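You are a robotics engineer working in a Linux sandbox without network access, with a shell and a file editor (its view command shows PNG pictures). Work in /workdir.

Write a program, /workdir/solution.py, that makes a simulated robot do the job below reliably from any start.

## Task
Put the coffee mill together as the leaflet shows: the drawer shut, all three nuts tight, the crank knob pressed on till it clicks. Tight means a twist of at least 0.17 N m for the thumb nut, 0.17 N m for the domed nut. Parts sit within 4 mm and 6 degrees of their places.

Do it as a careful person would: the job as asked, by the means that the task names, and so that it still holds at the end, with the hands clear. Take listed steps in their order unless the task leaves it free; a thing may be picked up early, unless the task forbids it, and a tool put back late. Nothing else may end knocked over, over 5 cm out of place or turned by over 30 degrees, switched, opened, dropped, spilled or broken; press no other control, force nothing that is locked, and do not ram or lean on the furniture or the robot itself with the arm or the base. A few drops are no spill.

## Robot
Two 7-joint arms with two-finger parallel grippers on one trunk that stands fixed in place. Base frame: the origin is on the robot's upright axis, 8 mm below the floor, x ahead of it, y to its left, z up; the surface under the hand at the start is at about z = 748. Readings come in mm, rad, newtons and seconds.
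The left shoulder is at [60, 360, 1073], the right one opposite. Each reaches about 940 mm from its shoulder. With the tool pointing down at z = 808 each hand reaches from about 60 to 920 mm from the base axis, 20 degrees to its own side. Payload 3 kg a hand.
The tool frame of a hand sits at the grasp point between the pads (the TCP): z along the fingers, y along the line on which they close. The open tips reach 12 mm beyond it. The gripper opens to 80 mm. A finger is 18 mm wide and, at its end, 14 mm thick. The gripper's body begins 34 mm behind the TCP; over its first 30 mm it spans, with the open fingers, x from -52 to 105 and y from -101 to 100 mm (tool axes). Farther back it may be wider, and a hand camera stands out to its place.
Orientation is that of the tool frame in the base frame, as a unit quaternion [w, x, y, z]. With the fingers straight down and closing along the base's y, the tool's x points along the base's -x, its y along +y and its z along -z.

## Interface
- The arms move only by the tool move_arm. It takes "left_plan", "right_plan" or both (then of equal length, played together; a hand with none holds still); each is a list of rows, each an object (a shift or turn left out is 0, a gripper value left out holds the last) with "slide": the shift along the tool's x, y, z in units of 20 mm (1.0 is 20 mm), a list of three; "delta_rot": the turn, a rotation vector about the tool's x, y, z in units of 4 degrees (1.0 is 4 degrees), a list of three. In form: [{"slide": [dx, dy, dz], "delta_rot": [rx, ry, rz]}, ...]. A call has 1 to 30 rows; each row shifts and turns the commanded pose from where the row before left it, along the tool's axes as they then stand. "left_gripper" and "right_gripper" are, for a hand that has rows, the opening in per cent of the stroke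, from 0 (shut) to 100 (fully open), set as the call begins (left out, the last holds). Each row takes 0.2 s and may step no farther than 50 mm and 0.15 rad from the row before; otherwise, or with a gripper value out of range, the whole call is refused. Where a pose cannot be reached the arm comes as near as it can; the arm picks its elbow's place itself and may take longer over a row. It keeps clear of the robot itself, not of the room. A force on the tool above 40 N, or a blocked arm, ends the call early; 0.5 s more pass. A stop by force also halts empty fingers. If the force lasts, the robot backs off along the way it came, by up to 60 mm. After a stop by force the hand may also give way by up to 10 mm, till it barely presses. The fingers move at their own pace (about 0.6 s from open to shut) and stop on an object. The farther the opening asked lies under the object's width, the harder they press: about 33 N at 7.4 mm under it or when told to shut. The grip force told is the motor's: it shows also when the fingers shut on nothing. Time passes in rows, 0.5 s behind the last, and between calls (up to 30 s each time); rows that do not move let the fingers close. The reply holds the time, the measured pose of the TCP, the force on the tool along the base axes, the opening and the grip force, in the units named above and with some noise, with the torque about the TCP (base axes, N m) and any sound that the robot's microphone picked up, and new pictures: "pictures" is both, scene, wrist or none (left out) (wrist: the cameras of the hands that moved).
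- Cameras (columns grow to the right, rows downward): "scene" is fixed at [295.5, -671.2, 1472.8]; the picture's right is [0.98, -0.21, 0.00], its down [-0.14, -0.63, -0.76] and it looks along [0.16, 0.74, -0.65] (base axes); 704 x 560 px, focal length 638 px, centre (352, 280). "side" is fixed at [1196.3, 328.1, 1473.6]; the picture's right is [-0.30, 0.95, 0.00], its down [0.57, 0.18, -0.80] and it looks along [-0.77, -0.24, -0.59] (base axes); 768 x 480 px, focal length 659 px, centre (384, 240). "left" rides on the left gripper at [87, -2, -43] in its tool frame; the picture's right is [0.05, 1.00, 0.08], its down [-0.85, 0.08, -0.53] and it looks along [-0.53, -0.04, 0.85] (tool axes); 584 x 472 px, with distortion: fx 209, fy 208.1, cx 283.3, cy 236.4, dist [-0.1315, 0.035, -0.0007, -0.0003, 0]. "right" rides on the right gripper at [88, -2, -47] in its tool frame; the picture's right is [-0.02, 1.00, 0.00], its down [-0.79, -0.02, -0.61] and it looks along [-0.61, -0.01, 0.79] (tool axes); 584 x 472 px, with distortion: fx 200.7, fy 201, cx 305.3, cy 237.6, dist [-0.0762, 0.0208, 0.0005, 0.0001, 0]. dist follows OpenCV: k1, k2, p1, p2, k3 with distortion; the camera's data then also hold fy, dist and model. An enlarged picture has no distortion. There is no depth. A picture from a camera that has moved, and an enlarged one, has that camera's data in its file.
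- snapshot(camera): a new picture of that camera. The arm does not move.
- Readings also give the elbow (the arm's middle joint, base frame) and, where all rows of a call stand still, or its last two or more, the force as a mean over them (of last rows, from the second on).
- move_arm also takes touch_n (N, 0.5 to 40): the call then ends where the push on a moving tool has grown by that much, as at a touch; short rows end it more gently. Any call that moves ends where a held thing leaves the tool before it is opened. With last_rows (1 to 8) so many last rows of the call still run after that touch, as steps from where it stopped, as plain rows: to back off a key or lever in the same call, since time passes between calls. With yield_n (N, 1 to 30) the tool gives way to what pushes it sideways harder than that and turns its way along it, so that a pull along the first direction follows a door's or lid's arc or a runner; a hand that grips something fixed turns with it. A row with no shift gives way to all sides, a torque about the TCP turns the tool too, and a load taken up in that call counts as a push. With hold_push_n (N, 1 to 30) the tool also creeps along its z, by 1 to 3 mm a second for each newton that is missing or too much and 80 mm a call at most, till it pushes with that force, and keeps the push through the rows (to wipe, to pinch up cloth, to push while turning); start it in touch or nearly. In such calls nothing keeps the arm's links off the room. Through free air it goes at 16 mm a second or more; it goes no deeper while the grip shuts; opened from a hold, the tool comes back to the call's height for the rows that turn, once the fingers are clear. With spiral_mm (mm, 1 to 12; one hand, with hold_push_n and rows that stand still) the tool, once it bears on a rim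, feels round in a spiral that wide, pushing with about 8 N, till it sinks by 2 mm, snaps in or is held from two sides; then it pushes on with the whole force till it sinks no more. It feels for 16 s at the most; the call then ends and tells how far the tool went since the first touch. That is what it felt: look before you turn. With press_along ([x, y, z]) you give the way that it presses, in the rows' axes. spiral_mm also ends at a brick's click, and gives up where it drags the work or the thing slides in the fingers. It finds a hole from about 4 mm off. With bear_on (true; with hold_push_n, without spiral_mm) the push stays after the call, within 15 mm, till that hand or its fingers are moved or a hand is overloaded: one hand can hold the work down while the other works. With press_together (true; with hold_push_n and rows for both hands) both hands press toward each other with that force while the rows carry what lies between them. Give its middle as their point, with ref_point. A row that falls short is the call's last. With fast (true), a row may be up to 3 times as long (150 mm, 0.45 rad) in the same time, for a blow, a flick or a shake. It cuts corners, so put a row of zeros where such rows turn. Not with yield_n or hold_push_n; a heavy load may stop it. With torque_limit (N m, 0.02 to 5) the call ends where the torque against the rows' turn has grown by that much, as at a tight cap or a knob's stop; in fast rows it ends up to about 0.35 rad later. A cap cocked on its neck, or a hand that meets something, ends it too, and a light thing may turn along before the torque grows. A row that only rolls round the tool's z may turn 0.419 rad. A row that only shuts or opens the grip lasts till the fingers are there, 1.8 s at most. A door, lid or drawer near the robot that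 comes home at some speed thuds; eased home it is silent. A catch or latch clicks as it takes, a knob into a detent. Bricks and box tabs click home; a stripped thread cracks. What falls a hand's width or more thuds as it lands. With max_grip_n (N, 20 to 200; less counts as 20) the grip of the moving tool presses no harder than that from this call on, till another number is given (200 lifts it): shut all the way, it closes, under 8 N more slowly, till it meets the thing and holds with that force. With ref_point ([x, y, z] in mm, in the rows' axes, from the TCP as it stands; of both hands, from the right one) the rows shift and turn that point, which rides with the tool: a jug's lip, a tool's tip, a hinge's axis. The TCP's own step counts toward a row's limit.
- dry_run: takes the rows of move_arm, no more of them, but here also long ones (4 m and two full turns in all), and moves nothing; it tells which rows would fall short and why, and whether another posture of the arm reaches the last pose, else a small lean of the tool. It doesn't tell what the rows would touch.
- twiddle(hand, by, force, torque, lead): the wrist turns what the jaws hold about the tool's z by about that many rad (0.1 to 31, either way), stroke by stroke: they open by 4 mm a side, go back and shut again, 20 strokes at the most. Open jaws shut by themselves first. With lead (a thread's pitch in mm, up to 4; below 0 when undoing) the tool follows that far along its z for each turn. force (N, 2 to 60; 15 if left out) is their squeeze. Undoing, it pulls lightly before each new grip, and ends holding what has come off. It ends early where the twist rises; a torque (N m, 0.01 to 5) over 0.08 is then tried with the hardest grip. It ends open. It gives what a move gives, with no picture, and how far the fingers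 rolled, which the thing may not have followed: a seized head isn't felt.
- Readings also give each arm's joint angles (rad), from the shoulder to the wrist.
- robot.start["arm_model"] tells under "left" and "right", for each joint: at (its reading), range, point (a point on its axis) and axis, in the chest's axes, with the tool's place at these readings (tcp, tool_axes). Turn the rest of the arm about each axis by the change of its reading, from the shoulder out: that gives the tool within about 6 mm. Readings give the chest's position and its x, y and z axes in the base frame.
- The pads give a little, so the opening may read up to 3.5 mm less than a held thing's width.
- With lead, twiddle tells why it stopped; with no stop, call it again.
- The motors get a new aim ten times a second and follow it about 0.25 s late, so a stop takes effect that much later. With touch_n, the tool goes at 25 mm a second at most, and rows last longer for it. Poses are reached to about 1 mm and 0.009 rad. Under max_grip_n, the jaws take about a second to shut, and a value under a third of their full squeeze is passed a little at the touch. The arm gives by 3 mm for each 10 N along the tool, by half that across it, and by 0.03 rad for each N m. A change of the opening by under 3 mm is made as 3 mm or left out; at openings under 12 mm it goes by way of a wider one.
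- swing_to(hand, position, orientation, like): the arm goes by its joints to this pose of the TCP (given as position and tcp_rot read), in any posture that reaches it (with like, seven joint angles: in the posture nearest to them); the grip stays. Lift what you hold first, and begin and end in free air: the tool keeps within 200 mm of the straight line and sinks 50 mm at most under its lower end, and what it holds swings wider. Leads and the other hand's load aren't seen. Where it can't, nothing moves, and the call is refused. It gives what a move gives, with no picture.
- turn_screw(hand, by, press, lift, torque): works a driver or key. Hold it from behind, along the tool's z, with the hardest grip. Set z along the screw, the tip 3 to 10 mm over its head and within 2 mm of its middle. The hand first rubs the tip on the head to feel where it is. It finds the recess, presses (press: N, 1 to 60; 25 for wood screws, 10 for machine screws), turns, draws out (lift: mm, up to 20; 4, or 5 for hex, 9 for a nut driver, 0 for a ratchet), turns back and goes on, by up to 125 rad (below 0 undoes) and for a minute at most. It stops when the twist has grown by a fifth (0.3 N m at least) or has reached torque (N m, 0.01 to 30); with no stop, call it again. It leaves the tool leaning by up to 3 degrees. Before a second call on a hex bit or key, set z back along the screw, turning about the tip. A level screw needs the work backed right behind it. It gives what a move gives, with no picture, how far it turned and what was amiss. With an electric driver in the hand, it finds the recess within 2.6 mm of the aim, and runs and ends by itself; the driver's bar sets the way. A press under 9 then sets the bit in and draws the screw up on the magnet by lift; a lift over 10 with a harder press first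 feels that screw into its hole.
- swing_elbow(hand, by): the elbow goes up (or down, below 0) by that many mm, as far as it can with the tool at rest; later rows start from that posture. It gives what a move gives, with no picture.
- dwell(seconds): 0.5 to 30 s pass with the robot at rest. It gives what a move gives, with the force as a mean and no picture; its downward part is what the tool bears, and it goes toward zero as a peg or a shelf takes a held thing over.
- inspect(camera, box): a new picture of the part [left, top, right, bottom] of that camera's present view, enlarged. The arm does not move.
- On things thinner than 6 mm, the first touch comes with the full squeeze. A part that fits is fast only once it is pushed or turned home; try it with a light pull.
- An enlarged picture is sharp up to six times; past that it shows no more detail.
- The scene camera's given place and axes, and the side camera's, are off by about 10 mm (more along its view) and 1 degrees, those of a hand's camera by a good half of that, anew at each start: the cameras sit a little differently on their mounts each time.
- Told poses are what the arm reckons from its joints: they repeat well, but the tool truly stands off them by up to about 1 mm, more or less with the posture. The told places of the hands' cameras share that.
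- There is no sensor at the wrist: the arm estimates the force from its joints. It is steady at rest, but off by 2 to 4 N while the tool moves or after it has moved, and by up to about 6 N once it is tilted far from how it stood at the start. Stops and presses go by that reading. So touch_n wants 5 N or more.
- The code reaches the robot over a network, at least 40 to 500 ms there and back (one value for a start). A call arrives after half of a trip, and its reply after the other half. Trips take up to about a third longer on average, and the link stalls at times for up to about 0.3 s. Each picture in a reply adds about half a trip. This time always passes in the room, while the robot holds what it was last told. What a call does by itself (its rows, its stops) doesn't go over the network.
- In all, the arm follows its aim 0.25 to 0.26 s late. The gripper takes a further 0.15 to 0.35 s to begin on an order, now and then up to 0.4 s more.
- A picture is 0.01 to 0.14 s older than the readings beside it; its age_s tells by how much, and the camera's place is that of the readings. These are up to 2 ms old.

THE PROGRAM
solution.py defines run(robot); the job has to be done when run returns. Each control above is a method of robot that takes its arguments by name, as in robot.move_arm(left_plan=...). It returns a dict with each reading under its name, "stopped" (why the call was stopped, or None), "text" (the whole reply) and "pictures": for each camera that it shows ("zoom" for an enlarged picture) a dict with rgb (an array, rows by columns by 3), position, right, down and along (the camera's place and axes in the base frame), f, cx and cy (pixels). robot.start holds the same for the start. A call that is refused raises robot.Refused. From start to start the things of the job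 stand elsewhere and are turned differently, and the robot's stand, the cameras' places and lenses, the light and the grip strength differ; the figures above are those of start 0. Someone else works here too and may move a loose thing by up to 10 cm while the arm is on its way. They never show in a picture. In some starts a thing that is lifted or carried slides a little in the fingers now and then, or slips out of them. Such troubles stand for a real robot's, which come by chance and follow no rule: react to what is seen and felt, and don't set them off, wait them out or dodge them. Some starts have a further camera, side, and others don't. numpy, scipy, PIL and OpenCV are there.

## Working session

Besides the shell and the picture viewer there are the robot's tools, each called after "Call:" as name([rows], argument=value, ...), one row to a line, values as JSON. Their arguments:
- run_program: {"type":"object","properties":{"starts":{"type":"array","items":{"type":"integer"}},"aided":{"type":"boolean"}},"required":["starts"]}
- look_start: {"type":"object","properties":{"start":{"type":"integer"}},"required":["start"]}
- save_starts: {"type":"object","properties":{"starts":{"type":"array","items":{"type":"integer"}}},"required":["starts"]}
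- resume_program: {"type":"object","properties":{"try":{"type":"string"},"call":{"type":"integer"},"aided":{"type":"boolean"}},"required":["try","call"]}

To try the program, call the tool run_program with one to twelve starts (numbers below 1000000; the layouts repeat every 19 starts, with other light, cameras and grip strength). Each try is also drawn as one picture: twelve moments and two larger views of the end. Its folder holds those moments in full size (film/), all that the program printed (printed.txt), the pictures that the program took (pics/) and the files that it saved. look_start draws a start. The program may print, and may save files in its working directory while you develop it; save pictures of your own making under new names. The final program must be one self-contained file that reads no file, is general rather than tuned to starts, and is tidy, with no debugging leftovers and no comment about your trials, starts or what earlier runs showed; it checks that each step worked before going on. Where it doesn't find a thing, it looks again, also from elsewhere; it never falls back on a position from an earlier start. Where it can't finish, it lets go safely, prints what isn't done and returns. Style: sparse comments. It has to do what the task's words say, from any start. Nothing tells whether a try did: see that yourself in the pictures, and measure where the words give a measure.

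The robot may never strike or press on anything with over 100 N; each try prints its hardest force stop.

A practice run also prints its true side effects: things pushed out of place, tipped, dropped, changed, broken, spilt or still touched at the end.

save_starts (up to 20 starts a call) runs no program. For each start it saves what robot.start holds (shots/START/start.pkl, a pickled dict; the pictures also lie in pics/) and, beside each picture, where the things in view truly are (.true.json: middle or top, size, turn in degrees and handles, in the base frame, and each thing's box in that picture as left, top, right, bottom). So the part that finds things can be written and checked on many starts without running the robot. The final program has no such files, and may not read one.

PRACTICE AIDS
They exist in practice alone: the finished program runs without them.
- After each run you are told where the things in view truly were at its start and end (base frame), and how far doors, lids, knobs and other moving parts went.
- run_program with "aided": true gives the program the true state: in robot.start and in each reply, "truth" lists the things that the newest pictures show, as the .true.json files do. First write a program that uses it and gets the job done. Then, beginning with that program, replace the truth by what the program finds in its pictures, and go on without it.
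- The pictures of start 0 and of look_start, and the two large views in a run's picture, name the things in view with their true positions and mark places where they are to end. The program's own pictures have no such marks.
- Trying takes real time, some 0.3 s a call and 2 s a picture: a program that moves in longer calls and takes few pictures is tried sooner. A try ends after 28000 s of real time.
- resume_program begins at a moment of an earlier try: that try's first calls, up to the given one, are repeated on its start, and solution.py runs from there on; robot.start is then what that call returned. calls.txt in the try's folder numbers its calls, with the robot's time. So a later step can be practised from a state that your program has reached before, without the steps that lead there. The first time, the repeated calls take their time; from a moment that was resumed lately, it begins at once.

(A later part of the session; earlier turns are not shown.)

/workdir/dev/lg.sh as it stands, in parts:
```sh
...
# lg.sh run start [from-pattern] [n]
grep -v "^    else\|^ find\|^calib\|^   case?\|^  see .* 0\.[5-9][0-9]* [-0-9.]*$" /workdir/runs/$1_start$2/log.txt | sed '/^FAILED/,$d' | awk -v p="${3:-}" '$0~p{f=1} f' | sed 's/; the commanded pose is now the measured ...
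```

```bash
cd /workdir && F() { f=runs/077_start$1/log.txt; n=$(grep -n "$2" $f | head -1 | cut -d: -f1); sed -n "$((n-$3)),$((n+$4))p" $f | grep -v "swung\|elbow" | sed 's/np.float64//g' | cut -c1-170; echo; }; F 153 "## lies hopper" 3 5; F 163 "## lies drawer" 2 36; F 163 "out of reach; trying" 4 14; F 166 "## lies crank" 0 16; F 164 "## lies spindle" 0 8
```

```text
thrown
 find hopper [([752.0, 375.0], 0.72), ([762.0, 368.0], 0.28)]
  see hopper [751.91 374.62 770.05] yaw 16.8 tilt 63.4 0.75 0.0
## lies hopper [751.91 374.62 770.05] yaw 16.8 tilt 63.4 T: d[ 0.22  0.37 -0.45] yaw 48 tilt 63
found no way to take the hopper; trying again
!! TROUBLE t=202 n=125 fetch>detour 
== saved 125 (14, None) t=202 n=125
found no way to take the hopper; trying again
!! TROUBLE t=212 n=129 fetch>detour 

 find drawer [([660.0, 413.0], 0.51), ([707.0, 325.0], 0.45), ([744.0, 345.0], 0.44)]
  see drawer [660.7  413.19 785.  ] yaw -54.7 tilt 90.0 0.54 0.0
## lies drawer [660.7  413.19 785.  ] yaw -54.7 tilt 90.0 T: d[-0.89  2.18 -2.  ] yaw 4 tilt 90
push drawer left [660.7  413.19 785.  ] yaw -54.7 tilt 90.0 tool [739.98 407.51 837.07] yaw -55.9 tilt 0.0 [-45.56 -30.81   9.41] t=668 n=404
 find drawer [([659.0, 416.0], 0.51), ([696.0, 435.0], 0.45), ([742.0, 346.0], 0.42)]
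  see drawer [658.31 415.57 788.59] yaw -79.9 tilt 89.3 0.62 0.0
push drawer left [658.31 415.57 788.59] yaw -79.9 tilt 89.3 tool [731.03 418.68 841.56] yaw -55.5 tilt 0.0 [-45.34 -31.14   9.86] t=689 n=416
 find drawer [([660.0, 416.0], 0.49), ([697.0, 435.0], 0.44), ([663.0, 371.0], 0.42)]
  see drawer [657.75 415.15 789.2 ] yaw -87.3 tilt 89.0 0.61 0.0
push drawer left [657.75 415.15 789.2 ] yaw -87.3 tilt 89.0 tool [732.18 415.66 842.34] yaw -55.4 tilt 0.0 [-45.25 -31.26   9.94] t=710 n=428
 find drawer [([660.0, 414.0], 0.48), ([744.0, 345.0], 0.45), ([703.0, 333.0], 0.45)]
  see drawer [658.03 415.35 788.89] yaw -82.7 tilt 89.1 0.62 0.0
push drawer left [658.03 415.35 788.89] yaw -82.7 tilt 89.1 tool [730.97 418.1  841.94] yaw -55.4 tilt 0.0 [-45.29 -31.21   9.9 ] t=731 n=440
 find drawer [([660.0, 414.0], 0.48), ([696.0, 436.0], 0.45), ([703.0, 333.0], 0.43)]
  see drawer [660.49 413.31 784.95] yaw -61.7 tilt 90.0 0.55 0.0
found no way to get at the drawer; trying again
!! TROUBLE t=752 n=452 fetch>get_at 
== saved 452 (14, None) t=752 n=452
 find drawer [([744.0, 346.0], 0.53), ([660.0, 413.0], 0.53), ([694.0, 436.0], 0.51)]
  see drawer [660.32 413.3  785.21] yaw -62.6 tilt 90.0 0.51 0.0
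push drawer left [660.32 413.3  785.21] yaw -62.6 tilt 90.0 tool [739.61 407.59 837.28] yaw -56.0 tilt 0.0 [-45.57 -30.79   9.43] t=770 n=465
 find drawer [([660.0, 416.0], 0.48), ([697.0, 435.0], 0.44), ([663.0, 371.0], 0.43)]
  see drawer [658.2  415.44 788.62] yaw -81.7 tilt 89.2 0.62 0.0
push drawer left [658.2  415.44 788.62] yaw -81.7 tilt 89.2 tool [732.08 416.93 841.61] yaw -55.4 tilt 0.0 [-45.28 -31.21   9.87] t=791 n=477
 find drawer [([659.0, 416.0], 0.49), ([696.0, 435.0], 0.45), ([663.0, 371.0], 0.41)]
  see drawer [660.42 413.06 784.87] yaw -96.9 tilt 90.0 0.55 0.0
push drawer left [660.42 413.06 784.87] yaw -96.9 tilt 90.0 tool [739.71 407.33 836.95] yaw -56.0 tilt 0.0 [-45.58 -30.77   9.4 ] t=813 n=489
 find drawer [([659.0, 416.0], 0.49), ([696.0, 435.0], 0.45), ([740.0, 350.0], 0.44)]
  see drawer [657.86 415.33 789.  ] yaw -81.8 tilt 89.2 0.61 0.0
push drawer left [657.86 415.33 789.  ] yaw -81.8 tilt 89.2 tool [730.23 418.93 842.04] yaw -55.4 tilt 0.0 [-45.28 -31.22   9.91] t=834 n=501
 find drawer [([660.0, 415.0], 0.48), ([703.0, 333.0], 0.45), ([740.0, 352.0], 0.44)]
  see drawer [660.72 413.23 784.94] yaw -52.0 tilt 90.0 0.54 0.0
found no way to get at the drawer; trying again
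!! TROUBLE t=856 n=513 fetch>get_at 
== saved 513 (14, None) t=856 n=513
 find drawer [([744.0, 346.0], 0.53), ([658.0, 416.0], 0.52), ([694.0, 436.0], 0.51)]
  see drawer [660.26 413.17 785.16] yaw -44.6 tilt 90.0 0.51 0.0
push drawer left [660.26 413.17 785.16] yaw -44.6 tilt 90.0 tool [739.55 407.51 837.24] yaw -55.9 tilt 0.0 [-45.55 -30.82   9.43] t=874 n=526
 find drawer [([660.0, 416.0], 0.49), ([697.0, 435.0], 0.44), ([740.0, 350.0], 0.43)]

## got hopper T: d[-0.16 -0.78 -0.01] yaw 132 tilt 65 t=338 n=203
carry hopper to [564.   292.   737.41] yaw 135.0 tilt 0.0
  inhand [-0.79  2.27 -2.43] yaw -1.0 tilt 2.9 0.74 5.2 vs grip [-3.78 -0.57  1.07] yaw 1.1 tilt 5.7
   > 345.6 left left hand out of reach, approached as far as the arm can: row 1 (row 1: joint 6 at its end (1 is at the shoulder); short by 7.0 mm and 0.017 rad)
the left arm stopped: out of reach; trying again
!! TROUBLE t=346 n=206 unload>put_aside>carry>move>go 
== saved 206 (14, None) t=346 n=206
carry hopper to [564.   292.   737.41] yaw 135.0 tilt 0.0
  inhand [-0.35  0.01 -0.03] yaw 0.3 tilt 0.0 0.74 5.2 vs grip [-4.32 -0.58  1.27] yaw 0.9 tilt 5.8
   > 357.8 left left hand out of reach, approached as far as the arm can: row 1 (row 1: joint 6 at its end (1 is at the shoulder); short by 15.0 mm and 0.0 rad)
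the left arm stopped: out of reach; trying again
!! TROUBLE t=358 n=213 unload>put_aside>carry>move>go 
== saved 213 (14, None) t=358 n=213
carry hopper to [564.   292.   737.41] yaw 135.0 tilt 0.0
   > 368.6 left left hand out of reach, approached as far as the arm can: row 9 (row 9: joint 6 at its end (1 is at the shoulder); short by 4.0 mm and 0.0 rad)
the left arm stopped: out of reach; trying again
!! TROUBLE t=369 n=218 unload>put_aside>carry>travel>fly>cross>go 
== saved 218 (14, None) t=369 n=218
carry hopper to [612.   304.   737.41] yaw 135.0 tilt 0.0

## lies crank [ 443.66 -145.27  744.37] yaw 111.8 tilt 88.0 T: d[ 0.23  0.99 -0.64] yaw 177 tilt 90
carry crank to [519.4  -22.39 737.11] yaw -135.0 tilt 20.0
take crank right 3.8 lean 18 open 14 t=545 n=268
  see crank [ 443.59 -145.17  744.35] yaw 111.7 tilt 88.0 0.58 0.0
  see crank [ 443.41 -145.    744.31] yaw 111.5 tilt 88.0 0.68 0.0
the fingers met something by the crank; trying again
!! TROUBLE t=558 n=274 fetch>carry>take 
== saved 274 (14, None) t=558 n=274
 find crank [([445.0, -146.0], 0.55), ([434.0, -148.0], 0.48), ([444.0, -142.0], 0.46)]
  see crank [ 443.77 -145.39  744.34] yaw 111.6 tilt 88.2 0.59 0.0
carry crank to [547.14 -99.61 737.11] yaw 180.0 tilt 20.0
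take crank left 7.3 lean 43 open 14 t=577 n=288
  see crank [ 442.29 -145.81  743.97] yaw 111.1 tilt 88.6 0.57 0.0
  see crank [ 442.75 -145.51  743.97] yaw 111.2 tilt 88.6 0.55 0.0
  width 6.8 7.5 27.5 z -0.2
  inhand [0.34 0.23 0.76] yaw -0.8 tilt 0.9 0.44 7.2 vs grip [ 1.15 -0.54 -0.44] yaw 1.4 tilt 0.5

## lies spindle [692.08 387.83 765.86] yaw 110.1 tilt 95.7 T: d[-0.22  0.1   0.15] yaw 146 tilt 96
push spindle left [692.08 387.83 765.86] yaw 110.1 tilt 95.7 tool [716.37 216.53 769.86] yaw 2.4 tilt 14.3 [ -9.26 159.73   0.  ] t=1674 n=997
 find spindle [([709.0, 430.0], 0.63), ([717.0, 413.0], 0.42), ([720.0, 396.0], 0.35)]
  see spindle [708.01 430.79 765.88] yaw 105.9 tilt 95.7 0.62 0.0
  rehearsal: found no way to get at the ring
  rehearsal: found no way to get at the ring
  rehearsal: found no way to get at the ring
  rehearsal: found no way to get at the ring
  rehearsal: found no way to get at the ring
```

```bash
cd /workdir && ls && ls src keep dev && wc -l src/*.py && cat build.py && cat /tmp/m.py | head -80
```

```text
__pycache__
build.py
dev
keep
lib0.py
pics
runs
shots
solution.py
src
start0
v
dev:
cal_0.pkl
cal_1.pkl
cal_10.pkl
cal_11.pkl
cal_12.pkl
cal_13.pkl
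cal_14.pkl
cal_15.pkl
cal_16.pkl
cal_17.pkl
cal_18.pkl
cal_2.pkl
cal_25.pkl
cal_3.pkl
cal_4.pkl
cal_5.pkl
cal_6.pkl
cal_7.pkl
cal_8.pkl
cal_9.pkl
case0.pkl
cfg_inline.py
common.py
config.py
ctx.sh
ed.py
exp1.py
exp2.py
f_hands_old.py
fits.py
l2.sh
lay.py
layouts.py
lg.sh
mk.sh
mont.py
off.py
par.sh
pecks.py
pp.py
replay.py
seq.py
shape.py
shape2.py
steps.py
steps_a.py
steps_b.py
steps_drop.py
steps_drops.py
steps_nuts.py
steps_rock.py
t.py
t2.py
t3.py
t_cal.py
t_find.py
t_lies.py
t_plan.py
t_q.py
t_q2.py
t_tight.py
tr.sh
trace.py
tri.py
world_0.pkl
world_1.pkl
world_10.pkl
world_11.pkl
world_12.pkl
world_13.pkl
world_14.pkl
world_15.pkl
world_16.pkl
world_17.pkl
world_18.pkl
world_2.pkl
world_25.pkl
world_3.pkl
world_4.pkl
world_5.pkl
world_6.pkl
world_7.pkl
world_8.pkl
world_9.pkl

keep:
final_3.py
lint.py
m.py

src:
a_geom.py
b_vision.py
c_parts.py
d_arm.py
e_bench.py
e_survey.py
f_hands.py
g_site.py
h_fit.py
i_job.py
   164 src/a_geom.py
   297 src/b_vision.py
   178 src/c_parts.py
   312 src/d_arm.py
   243 src/e_bench.py
   390 src/e_survey.py
   323 src/f_hands.py
   203 src/g_site.py
   485 src/h_fit.py
   107 src/i_job.py
  2702 total
import glob,sys
final='final' in sys.argv
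files=sorted(glob.glob('/workdir/src/*.py'))+[a for a in sys.argv[1:] if a.endswith('.py')]
s=''.join(open(f).read() for f in files)
if final: s=''.join(l for l in s.splitlines(True) if '#DEV' not in l)
open('/workdir/solution.py','w').write(s); compile(s,'solution.py','exec'); print(len(s.splitlines()),'lines')
import numpy as np
N='case drawer ring spindle hopper bridge lid lid sleeve setring crank tnut tnut dnut knob'.split()
D={
174:'483 368 813 -26;474 349 767 -26;483 368 823 -42;483 368 856 149;484 368 851 37;483 368 879 -26;497 396 880 -27;470 340 880 154;483 368 889 -124;483 369 900 -120;520 351 916 -26;430 395 889 12;535 342 889 -147;483 368 924 94;560 331 931 124',
175:'655 320 833 -86;632 319 785 -86;655 319 843 -27;655 320 878 -90;655 320 873 -37;655 320 902 -86;623 317 904 94;687 322 904 -86;655 320 913 129;655 320 924 2;659 277 941 -84;650 381 913 -29;659 259 913 144;655 320 949 32;663 231 957 166',
176:'559 119 819 36;571 100 771 36;559 119 829 -24;559 119 864 -59;559 119 859 -134;559 119 888 -145;540 145 890 35;578 93 890 -144;559 119 899 -179;559 119 911 32;594 145 927 36;609 155 899 4;509 83 899 -5;559 119 936 -169;632 172 943 118',
177:'650 81 817 30;660 62 769 30;649 81 827 -91;649 81 862 25;649 81 857 147;649 81 886 -150;634 109 888 29;665 54 888 -151;649 81 896 75;649 81 908 28;686 103 925 30;703 111 896 -145;596 51 896 129;649 81 933 145;726 126 941 120',
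178:'677 68 816 -82;656 64 770 -82;677 68 826 -37;677 67 859 5;677 67 854 149;678 67 882 -82;708 71 883 -82;646 63 883 99;678 67 892 164;678 67 903 6;685 26 919 -81;685 10 892 118;669 126 892 -160;678 66 927 -73;692 -18 933 -139',
179:'635 47 814 -39;621 30 767 -39;636 46 824 113;635 47 858 46;636 46 852 2;635 47 881 -39;615 22 883 141;655 71 883 -39;635 46 891 44;635 47 902 -42;668 20 919 -39;681 9 891 -43;589 85 891 -72;635 47 927 -179;703 -8 934 -116',
180:'639 -15 833 -137;624 1 785 -137;639 -15 842 163;639 -15 876 129;639 -15 871 48;639 -15 900 43;661 -39 901 -137;617 9 901 43;639 -15 910 89;639 -15 922 -139;609 -45 938 -136;683 26 910 -125;595 -56 910 -25;639 -15 946 -131;577 -76 954 -108',
181:'611 307 818 -96;591 309 773 -96;612 307 828 -54;612 307 860 -101;612 307 855 -138;612 307 882 -96;643 303 884 -96;582 310 884 84;611 307 892 169;612 307 903 -9;608 267 919 -95;605 250 892 36;618 364 892 -125;612 307 927 -166;605 224 934 127',
182:'608 129 822 -65;588 120 774 -65;609 128 832 -164;608 129 867 -71;608 128 862 81;609 128 891 115;580 115 893 115;639 142 893 -65;608 128 902 -59;609 129 913 -69;627 89 930 -65;582 185 901 -166;634 73 901 113;608 128 938 110;646 47 946 -137',
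183:'550 186 831 -88;528 186 785 -88;550 185 841 -102;549 186 874 -87;550 186 869 -55;549 186 897 -88;518 185 899 92;581 187 899 -88;549 186 908 -60;550 186 919 4;552 144 935 -87;552 126 908 -57;548 245 908 41;549 186 943 -144;554 100 951 -76',
184:'712 345 823 -178;711 366 777 -178;712 345 832 34;712 345 865 -2;712 345 860 14;712 345 888 2;714 315 890 -178;711 377 890 2;712 345 898 -87;712 345 909 -180;671 343 925 -177;654 343 898 -115;771 347 898 -98;712 345 933 133;628 340 940 -133',
185:'614 107 817 -80;593 102 769 -80;614 106 827 88;614 107 862 -174;614 107 857 -80;614 107 886 -80;647 113 888 -79;583 101 888 100;614 107 896 79;615 107 908 -173;623 65 925 -78;603 167 896 -82;625 46 896 5;614 107 933 -162;632 20 941 -83'}
w=lambda a,p:(a+p/2)%p-p/2
R=[]
for s,t in D.items():
    A=np.array([r.split() for r in t.split(';')],float); a=np.radians(A[0,3])
    P=(A[:,:3]-A[0,:3])@np.array([[np.cos(a),-np.sin(a),0],[np.sin(a),np.cos(a),0],[0,0,1]])
    k=np.linalg.norm(P[11]-P[12])/119
    P[6:8,1]=abs(P[6:8,1]); P[11:13,0]=abs(P[11:13,0]); R.append(P/k)
    print(s,round(k,3),'drawer',(P[1]/k).round(1),'knob',(P[14]/k).round(1),'nut z',(P[11:14,2]/k).round(1),'yaw off: bridge',w(A[5,3]-A[0,3],180),'lids',w(A[6:8,3]-A[0,3],180),'crank',w(A[10,3]-A[0,3],360),'spindle',w(A[3,3]-A[0,3],90),'setring',w(A[9,3]-A[0,3],90))
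R=np.array(R); M=np.median(R,0)
for n,m,d in zip(N,M,np.linalg.norm(R-M,axis=2).max(0)): print(n,m.round(1),round(d,1))
```

```bash
cd /workdir && cat src/f_hands.py src/i_job.py
```

```text
# ---------------------------------------------------------------- taking and putting down

def pair(picks, places):
    """The cheapest way to take a thing and put it down with one arm and grip."""
    ways = [(a, b) for b in places for a in picks if a.arm is b.arm and a.grip is b.grip]
    return min(ways, key=lambda way: way[0].cost + way[1].cost, default=None)


def cheapest(holds, count=None):
    return sorted(holds, key=lambda hold: hold.cost)[:count]


def short_of(fitting, way):
    """The part's pose on the case when it has that far still to go."""
    return pose(way * (-EY if fitting.kind == 'drawer' else EZ)) @ fitting.seat


class Handler(Survey):
    def in_sight(self, arm, thing):
        return hidden(thing.cloud()[::3], (arm.T @ arm.camera)[:3, 3], self.solids(thing.middle, thing)).mean() < 0.6

    def take(self, thing, hold, lift=25.0):
        arm, G = hold.arm, hold.grip.G
        if arm.load is thing:
            return
        print('take', thing.kind, arm.side, round(hold.cost, 1), 'lean', round(angle(-(hold.T @ G)[:3, 2], EZ)), 'open', round(hold.opening - hold.grip.width), now())  #DEV
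        thing.T, views = hold.T, []
        over = max(thing.cloud()[:, 2].max() - (thing.T @ G)[2, 3] + TIP + 6, 14)
        self.travel(arm, shift(z=60) @ drawn_back(thing.T @ G, over), hold.opening)
        for margin in (14, 6):
            if self.in_sight(arm, thing):
                views.append(arm.look(thing.corners(margin)))
                if not self.recognise(thing, views[-1:], 0.05 * len(views) + (0.2 if thing.guesses else thing.leeway)):
                    raise Trouble(f'the {thing.kind} is not where it was', thing)
                if not thing.near(hold.T):
                    raise Trouble(f'the {thing.kind} lies otherwise than it seemed to')
                thing.T = self.refit(thing, views, [1, 1, 0.5 * (len(views) - 1), 0, 0, 1], 1.2)[0]
            arm.move(drawn_back(thing.T @ G, over), 12)
        floor = min(thing.cloud()[:, 2].min(), self.table + 1) + 1.3
        T = shift(z=max(floor - box_floors(hand_boxes(hold.opening), thing.T @ G).min(), 0)) @ thing.T @ G
        course = between(arm.aim, drawn_back(T, 4), 3) + between(drawn_back(T, 4), T, 1)
        if not arm.follow(course, touch_n=12) and arm.miss(T)[0] > 2:
            arm.bumps.append(T)
            raise Trouble(f'the fingers met something by the {thing.kind}', thing)
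        arm.home_in(T, tries=2)
        arm.fingers(0)
        print('  width', arm.width, round(hold.grip.width, 1), arm.squeeze, 'z', round(thing.cloud()[:, 2].min() - self.table, 1))  #DEV
        if abs(arm.width - hold.grip.width) > 2.5 or arm.width < 0.5:
            raise Trouble(f'the fingers missed the {thing.kind}', thing)
        arm.load, arm.grip, arm.hold, arm.bias = thing, hold.grip, inv(arm.T) @ thing.T, np.eye(4)
        self.patience = 0.0
        if np.ptp(thing.mesh.V, axis=0).max() < 45:
            self.gauge_hold(arm)
        arm.move(shift(z=lift) @ arm.aim, 6)
        if thing.kind == 'drawer' and box_gap(thing.mesh.box(), thing.T, self.case.cloud()) < 10:
            arm.move(pose(20 * unit((thing.middle - self.case.middle) * [1, 1, 0])) @ arm.aim, 6)

    def fit_load(self, arm, view, slip=np.eye(4)):
        rolls, sway = ((0, -4, 4), 2.0) if arm.load.kind == 'hopper' else ((0,), 0.3)
        starts = [arm.T @ slip @ turn(EX, roll) @ arm.hold @ inv(arm.bias) for roll in rolls]
        return best_fit(self.refit(arm.load, [view], (0.8, 0.5, 0.6, sway, 3, 2), 3, T, arm.T) for T in starts)

    def gauge_hold(self, arm):
        """Finds what one view of a small load is off by, while the table still bears it."""
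        thing = arm.load
        view = arm.look(thing.corners(6))
        thing.T = self.refit(thing, [view], [1, 1, 0, 0, 0, 2], 2)[0]
        arm.hold = inv(arm.T) @ thing.T
        arm.bias = inv(self.fit_load(arm, view)[0]) @ thing.T
        print('  bias', ps(arm.bias))  #DEV

    def check_hold(self, arm):
        """Finds how the load sits in the fingers."""
        thing = arm.load
        thing.T = arm.T @ arm.hold
        view = arm.look(thing.corners(6))
        T, quality = self.fit_load(arm, view)
        if thing.kind == 'drawer':  # seen from its front, it shows little of how it is pitched
            pitched = best_fit(self.fit_load(arm, view, turn(EY, pitch)) for pitch in (-6, -4, -2, 3))
            T, quality = clearly_better(pitched, (T, quality), 0.03)
        if quality < SURE_FIT:
            within_pads = np.clip(TIP - 2 - apply(arm.hold, thing.mesh.V)[:, 2].min(), 5, 25)
            slips = [shift(z=z) @ turn(EY, pitch) for z in np.arange(0, within_pads, 4) for pitch in (-24, -10, -4, 0, 4, 10, 24)]
            T, quality = clearly_better(best_fit(self.fit_load(arm, view, slip) for slip in slips), (T, quality))
        print('  inhand', ps(inv(thing.T) @ T @ arm.bias), round(quality, 2), arm.width, 'vs grip', ps(inv(arm.T) @ T @ arm.bias @ arm.grip.G))  #DEV
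        if quality < MILL_FIT or not arm.holds_load():
            raise Trouble(f'the {thing.kind} has slipped', thing)
        thing.T = T @ arm.bias
        arm.hold = inv(arm.T) @ thing.T
        if angle(arm.hold[:3, 2], inv(arm.grip.G)[:3, 2]) > 9:
            arm.grip = Grip(inv(arm.hold), arm.grip.width, 0.0, False)
            raise Trouble(f'the {thing.kind} has turned in the fingers')

    def let_go(self, arm, opening):
        arm.load.T, arm.load = arm.T @ arm.hold, None
        arm.fingers(opening)
        arm.aim = arm.T
        arm.move(drawn_back(arm.T, 35), 8)

    def set_down(self, hold):
        arm, thing = hold.arm, hold.arm.load
        T = hold.T @ inv(arm.hold)
        arm.touch(shift(z=4) @ T, step=4) or arm.touch(shift(z=-2.5) @ T)
        height = arm.T[2, 3] - T[2, 3]
        print('  set down', ps(inv(hold.T) @ arm.T @ arm.hold))  #DEV
        if height > 5 and thing is not self.case:
            raise Trouble(f'something lies where the {thing.kind} was to go')
        self.let_go(arm, hold.opening)
        thing.T, thing.guesses = hold.T, []

    def carry(self, thing, pick, place):
        print('carry', thing.kind, 'to', ps(place.T))  #DEV
        arm = place.arm
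        self.take(thing, pick)
        self.travel(arm, shift(z=32) @ place.T @ inv(arm.hold))
        if thing in self.lost:
            arm.touch(shift(z=-4) @ place.T @ inv(arm.hold), step=2)
            self.let_go(arm, place.opening)
            return
        self.check_hold(arm)
        arm.move(shift(z=18) @ place.T @ inv(arm.hold))
        self.set_down(place)
        if all(abs(angle(place.T[:3, 2], EZ) - angle(lie[:3, 2], EZ)) > 2 for lie in self.lies(thing)[0]):
            self.find_again(thing)

    def claimed(self, site, points, margin):
        """Which points are in the way of the case as it goes to the site, and which in the drawer's way there."""
        def within(T, a, y0, y1):
            x, y, _ = apply(inv(T), points).T / self.scale
            return (np.abs(x) < a + margin) & (y > y0 - margin) & (y < y1 + margin)

        swept = np.zeros(len(points), bool)
        if not self.case.near(site):
            for T in between(self.case.T, site, 30, 0.3):
                swept |= within(T, 74, -66, 66)
        return swept, within(site, 47, -200, 0) | within(site, 118, -310, -70) & (points[:, 2] > self.table + 62)

    def pushers(self, site, cloud, margin=10):
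        """The arms that can push the drawer shut."""
        tools = [shift(z=z) @ site @ self.sized(short_of(LEAFLET[0], way) @ AT_DRAWER_KNOB)
                 for way, z in ((66 + margin, 38), (60 + margin, 0), (-margin / 2, 0))]
        arms = [arm for arm in self.arms if all(arm.strain(T) < np.inf and self.reaches(arm, T)
                                                and min(box_gap(*box, cloud) for box in arm.bulk(T, 0)) > margin for T in tools)]
        return sorted(arms, key=lambda arm: arm.strain(tools[1]) + arm.miss(tools[0])[0] / 300)

    def grown(self, site, count=None):
        """Points on the mill as it will stand at the site with so many of its parts, and on all that stays."""
        parts = [apply(site @ self.sized(f.seat), self.meshes[f.kind].cloud()) for f in LEAFLET[:count]]
        gone = [t for t in self.loose() if t.kind != 'spindle' or len(parts) >= 2]
        return np.vstack([apply(site, self.case.mesh.cloud()), *parts, self.cloud(*self.mill(), *gone)])

    def picks(self, thing):
        held = [Hold(0.0, arm, arm.grip, thing.T, 0.0) for arm in self.arms if arm.load is thing]
        return held or cheapest(self.holds(thing, thing.T))

    def places(self, thing, fitting, site, cloud=None):
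        """The holds from which the thing can be fitted."""
        exact = [grip for grip in self.grips[thing.kind] if grip.exact]
        goal, entry = (site @ self.sized(short_of(fitting, way)) for way in (fitting.release, fitting.depth + 10))
        for hold in self.holds(thing, goal, exact, cloud=cloud):
            if self.reaches(hold.arm, entry @ inv(goal) @ hold.T @ hold.grip.G):
                yield hold

    def in_the_way(self, thing, points, margin):
        swept, before = self.claimed(self.site, points, margin)
        return swept if thing.kind == 'drawer' or self.closed else swept | before

    def spots(self, thing, cloud, *teams):
        """Free places on the table that an arm of each team reaches, the handiest first."""
        grid = np.mgrid[WORKSPACE[0]:WORKSPACE[1]:12, WORKSPACE[2]:WORKSPACE[3]:12].reshape(2, -1).T.astype(float)
        size = np.ptp(thing.mesh.V, axis=0)[:2].min() / 2 + thing.size / 20
        free = cKDTree(cloud[:, :2]).query(grid)[0] - size
        tall = cKDTree(cloud[cloud[:, 2] > self.table + 55, :2]).query(grid)[0]
        cost = 80 / np.clip(free, 1, 60) + 300 / np.clip(tall, 1, 130) + norm(grid - thing.middle[:2], axis=1) / 300
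        for arms in teams:
            cost += np.min([((norm(grid - arm.shoulder[:2], axis=1) - 550) / 190) ** 8 for arm in arms], 0)
        for p in thing.barred:
            cost += np.maximum(230 - norm(grid - p[:2], axis=1), 0) / 10
        usable = (free > 8) & ~self.in_the_way(thing, np.c_[grid, 0 * free], size + 20)
        found = []
        for p in grid[usable][np.argsort(cost[usable])]:
            if cv2.pointPolygonTest(self.ground, p, True) > 30 + 40 * thing.tipped() and all(norm(p - other) > 45 for other in found):
                found.append(p)
        return found[:16]

    def overturn(self, thing, picks):
        """A way to turn a tipped thing as far toward upright as a hand can, for it to fall on from there."""
        cloud = self.cloud(thing)
        spots = {arm: self.spots(thing, cloud, [arm])[:3] for arm in self.arms}
        ways = [(max(slant(pick.grip) - lean, 0), pick) for pick in picks for lean in (15, 25, 35, 45, 50)]
        if thing.kind == 'drawer':
            ways = [(max(tilt, 90 * (tilt > 35)), pick) for tilt, pick in ways]  # by way of standing on its end
        for tilt, pick in sorted(ways, key=lambda way: way[0] + way[1].cost):
            lie = self.resting(thing, turn(unit(np.cross(EZ, pick.grip.G[:3, 2])), tilt))
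            lies = [shift(*spot) @ turn(EZ, yaw) @ lie for spot in spots[pick.arm] for yaw in range(0, 360, 45)]
            places = cheapest(hold for T in lies if box_gap(thing.mesh.box(), T, cloud) > 6
                              for hold in self.holds(thing, T, [pick.grip], [pick.arm], cloud))
            if places:
                return pick, places[0]
        raise Trouble(f'found no way to turn the {thing.kind} over')

    def pokes(self, thing, way, level, cloud):
        """Ways to set the shut fingertips, from that level up, behind the thing: (arm, the tool's pose), the best first."""
        points = thing.cloud()
        points = points[points[:, 2] > self.table + level - 3]
        first = points.mean(0) + way * ((points - points.mean(0)) @ way).min()
        axes = shift(*first[:2], self.table + level) @ turn(EZ, np.degrees(np.arctan2(way[1], way[0])))
        fingers, options = np.vstack([block(*box).V for box in hand_boxes(0)[:10]]), []
        for lean in np.vstack([0 * EX, circle(0.25, 0, 8), circle(0.5, 0, 12), circle(0.75, 0, 16)]):
            for yaw in range(0, 360, 30):
                tool = tool_pose((0, 0, 0), yaw, lean)
                x, y, z = apply(tool, fingers).T
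                low = z - z.min() < max(np.ptp(points[:, 2]) - 3, 8)
                T = axes @ shift(-x[low].max(), -y[low].mean(), -z.min()) @ tool
                options += [(arm.strain(T) + 6 * (yaw % 90 > 0) + 8 * abs(T[2, 1]), arm, T) for arm in self.arms]
        return ((arm, T) for _, arm, T in sorted(options, key=lambda option: option[0])
                if self.passes(arm, [pose(d) @ T for d in (0 * way, -6 * way, 30 * EZ - 6 * way)], cloud))

    def passes(self, arm, tools, cloud):
        return all(arm.strain(T) < np.inf and self.room(arm, T, 0, cloud) > 2 and self.comes_down(arm, T, 0, cloud) for T in tools)

    def push(self, thing, arm, T, course):
        """Moves the fingertips from T, where they meet the thing, by the shifts of the course."""
        print('push', thing.kind, arm.side, ps(thing.T), 'tool', ps(T @ DOWN), course[-1], now())  #DEV
        back = -6 * unit(course[0] * [1, 1, 0])
        tools = [pose(d) @ T for d in (back + 30 * EZ, back, *course)]
        self.travel(arm, tools[0], 0)
        if not arm.follow([P for A, B in zip(tools, tools[1:]) for P in between(A, B, 4)], touch_n=20 if thing is self.case else 10):
            arm.bumps.append(arm.T)
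        move = shift(*(arm.T - T)[:2, 3])
        for moved in self.mill() if thing is self.case else [thing]:
            moved.T = move @ moved.T
        arm.go([pose(back / 2 + z * EZ) @ arm.aim for z in range(0, 41, 8)])
        self.find_again(thing)

    def topple(self, thing):
        """Pushes over a thing that stands on an edge; tells whether a hand could get at it."""
        height, cloud = thing.cloud()[:, 2].max() - self.table, self.cloud(thing)
        way = unit((0.1 * thing.T[:3, 1] - thing.T[:3, 2]) * [1, 1, 0])
        course = [ahead * way + 0.1 * height * EZ for ahead in (0.5 * height, min(1.5 * height, 55))]
        for arm, T in self.pokes(thing, way, height - 7, cloud):
            if self.passes(arm, [pose(d) @ T for d in course], cloud):
                self.push(thing, arm, T, course)
                return True
        return False

    def openness(self, p, cloud):
        """In how many ways an upright hand can stand over p."""
        tools = [tool_pose((*p[:2], self.table + 15), yaw) for yaw in range(0, 360, 30)]
        return sum(arm.strain(T) < 8 and self.room(arm, T, 45, cloud[::3]) > 4 for T in tools for arm in self.arms)

    def shove(self, thing, least):
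        """Pushes a thing to a place with at least that much openness; tells whether there was a way."""
        cloud, level = self.cloud(thing), np.clip(thing.middle[2] - self.table - 4, 2, 8)
        points, tree, moves = thing.cloud()[::5, :2], cKDTree(cloud[cloud[:, 2] < self.table + 100, :2]), []
        for way in circle(1, 0, 16) @ self.case.T[:3, :3].T:
            pokes = islice(self.pokes(thing, way, level, cloud), 20)
            for d in np.outer(range(20, 161, 20), way):
                gap = tree.query(points + d[:2])[0].mean()
                if (gap < min(tree.query(points)[0].mean() - 1.5, thing.size / 2)
                        or cv2.pointPolygonTest(self.ground, (thing.middle + d)[:2], True) < -20):
                    break
                pokes = [(arm, T) for arm, T in pokes if self.passes(arm, [pose(d) @ T], cloud)]
                if not pokes:
                    break
                (arm, T), openness = pokes[0], min(self.openness(thing.middle + d, cloud), 7)
                if openness >= least:
                    moves.append((abs(norm(d) - 60) / 10 + arm.strain(T) - min(gap, 50) / 2 - 8 * openness, arm, T, [d]))
        if moves:
            self.push(thing, *min(moves, key=lambda move: move[0])[1:])
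        return bool(moves)

    def detour(self, thing, picks, places):
        """A way to put the thing where it can be taken with a grip that suits its place."""
        if thing.tipped() or thing.kind not in ('knob', 'spindle') and all(slant(h.grip) > 50 for h in picks):
            return self.overturn(thing, picks)
        later = np.vstack([self.cloud(thing, *self.mill()), self.grown(self.site)])
        cloud = np.vstack([later, self.case.cloud()])
        lying = thing.kind in ('knob', 'spindle') and all(slant(h.grip) > 38 for h in picks)
        places = [h for h in places if not lying or slant(h.grip) > 38]
        lie, yaws = self.lies(thing)[0][lying], range(0, 360 if lying else 360 // len(thing.turns()), 30)
        picks, places = ([h for arm in self.arms for h in cheapest((h for h in holds if h.arm is arm), 4)]
                         for holds in (picks, places))
        for spot in self.spots(thing, cloud, {h.arm for h in picks}, {h.arm for h in places}) if picks and places else []:
            ways = []
            for T in (shift(*spot) @ turn(EZ, yaw) @ lie for yaw in yaws):
                points = apply(T, thing.mesh.cloud())
                if (box_gap(thing.mesh.box(), T, cloud) > 9 and not self.in_the_way(thing, points, 17).any()
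                        and (thing.kind != 'spindle' or self.closed or self.pushers(self.site, points))):
                    then = pair([h for b in places for h in self.holds(thing, T, [b.grip], [b.arm], later)], places)
                    first = then and pair(picks, [h for a in picks for h in self.holds(thing, T, [a.grip], [a.arm])])
                    ways += [first + then] if first else []
            if ways:
                return min(ways, key=lambda way: sum(h.cost for h in way))[:2]
        raise Trouble(f'found no way to take the {thing.kind}')

    def put_aside(self, thing, picks):
        fitting = next(f for f in LEAFLET if f.kind == thing.kind)
        places = self.places(thing, fitting, self.site, self.grown(self.site, LEAFLET.index(fitting)))
        self.carry(thing, *self.detour(thing, picks, list(places)))

    def unload(self, but=None):
        for arm in self.arms:
            if arm.load and arm.load is not but:
                self.put_aside(arm.load, self.picks(arm.load))

    def uncover(self, thing):
        """Clears away what lies on the thing or keeps the fingers from it; gives the ways to take it."""
        picks, tree = self.picks(thing), cKDTree(thing.cloud()[:, :2])
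        others = [(tree.query(t.cloud()[:, :2])[0], t) for t in self.loose() if t is not thing]
        others.sort(key=lambda o: (o[1].kind == 'spindle', o[0].min()))
        wanted = cheapest(self.holds(thing, thing.T, cloud=self.cloud(*self.loose())), 1) if not picks else []
        for gaps, other in others if not any(arm.load for arm in self.arms) else []:
            lies_on = (gaps < 2.5).mean() > 0.05 and other.middle[2] > thing.middle[2]
            bars = not picks and any(self.finger_room(h.arm, h.T @ h.grip.G, h.grip.width, other.cloud())[0] < 3 for h in wanted)
            holds = (lies_on or bars) and self.picks(other)
            if holds:
                other.barred += (thing.middle,)
                self.put_aside(other, holds)
                picks = self.picks(thing)
        return picks


# ---------------------------------------------------------------- the job

class Job(Fitter):
    def free_hands(self):
        """Notes loads that are gone, and takes empty hands off whatever they are on."""
        for arm in self.arms:
            arm.rows([STILL] * 2)
            arm.aim = arm.T
            if arm.load and not arm.holds_load():
                thing, arm.load = arm.load, None
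                if thing is not self.case:
                    thing.T = shift(*arm.T[:2, 3]) @ self.resting(thing, np.eye(4))
                self.lost.append(thing)
            if not arm.load and arm.squeeze > 5 and arm.width > 2:
                arm.fingers(arm.width + 7)
            if arm.load and arm.load is self.case:
                T = arm.T @ arm.hold
                self.set_down(Hold(0.0, arm, arm.grip, shift(*T[:2, 3], self.table) @ turn(EZ, yaw_of(T)), arm.width + 7))
                self.lost.append(self.case)
            elif arm.T[2, 3] < self.table + 290:
                arm.touch(arm.drawn_in(drawn_back(arm.T, 30)), 12, 4)
                arm.touch(arm.drawn_in(shift(z=50) @ arm.aim), 12, 5)
            if arm.tangled():
                p = (*arm.T[:2, 3], self.table + 380)
                arm.follow(between(arm.aim, pose(p, arm.aim), 15))
                arm.swing(arm.drawn_in(tool_pose(p, arm.easy_yaw(p)), 50))

    def recover(self):
        self.free_hands()
        while self.lost:
            thing = self.lost[0]
            if any(arm.load is thing for arm in self.arms):
                self.put_aside(thing, self.picks(thing))
            before = thing.T
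            self.find_again(thing)
            thing.leeway = min(thing.leeway + 0.06, 0.15) if thing.near(before, 3) else 0.0
            self.lost = [t for t in self.lost if t is not thing]

    def insist(self, step, *args):
        for attempt in range(10):
            try:
                if attempt:
                    self.recover()
                return step(*args)
            except Exception as trouble:
                print(f'{trouble}; trying again')
                on_trouble(self, trouble)  #DEV
                self.lost += getattr(trouble, 'things', ())
                last = trouble
        raise Trouble(str(last))

    def fit_part(self, fitting):
        thing = self.mount(fitting)
        finish = {'drawer': self.shut, 'thumb nut': self.tighten, 'domed nut': self.tighten, 'knob': self.press}
        if fitting.kind in finish:
            save(self, (15 - len(self.mill()) + 1, thing))  #DEV
            try:
                finish[fitting.kind](thing, fitting)
            except Exception as trouble:
                print(traceback.format_exc() if not isinstance(trouble, Trouble) else '>'.join(f.name for f in traceback.extract_tb(trouble.__traceback__)))  #DEV
                thing.seated, thing.guesses = False, list(inv(self.case.T) @ self.halts(fitting))
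                raise Trouble(str(trouble), self.case, thing)

    def assemble(self, undone):
        while undone:
            if undone[0].kind in ('ring', 'crank'):
                self.insist(self.clear_round)
            self.insist(self.fit_part, undone[0])
            if undone[0].kind in ('domed nut', 'knob'):
                self.insist(self.point_crank)
            undone.pop(0)
            save(self, (len(undone), None))  #DEV

    def lay_down(self, arm):
        """Lowers the load, however it is held, onto a free place and lets it go."""
        for x, y in self.spots(arm.load, self.cloud(arm.load), [arm])[:1]:
            p = (x, y, self.table + arm.load.size + 30)
            self.travel(arm, tool_pose(p, arm.easy_yaw(p)))
        arm.touch(shift(z=self.table + TIP - arm.T[2, 3]) @ arm.T, step=4)
        self.let_go(arm, arm.width + 7)

    def withdraw(self):
        self.free_hands()
        try:
            self.unload()
        except Trouble:
            for arm in self.arms:
                if arm.load:
                    self.lay_down(arm)
        self.park()


def run(robot):
    job, undone = Job(robot), list(LEAFLET)
    try:
        job.insist(job.survey)
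        job.insist(job.make_room)
        job.assemble(undone)
        print('The mill is put together.')
    except Trouble as trouble:
        print(f'Gave up: {trouble}. Not done: {", ".join(f.kind for f in undone)}.')
    try:
        job.insist(job.withdraw)
    except Trouble as trouble:
        print(f'The hands are not clear: {trouble}.')
```

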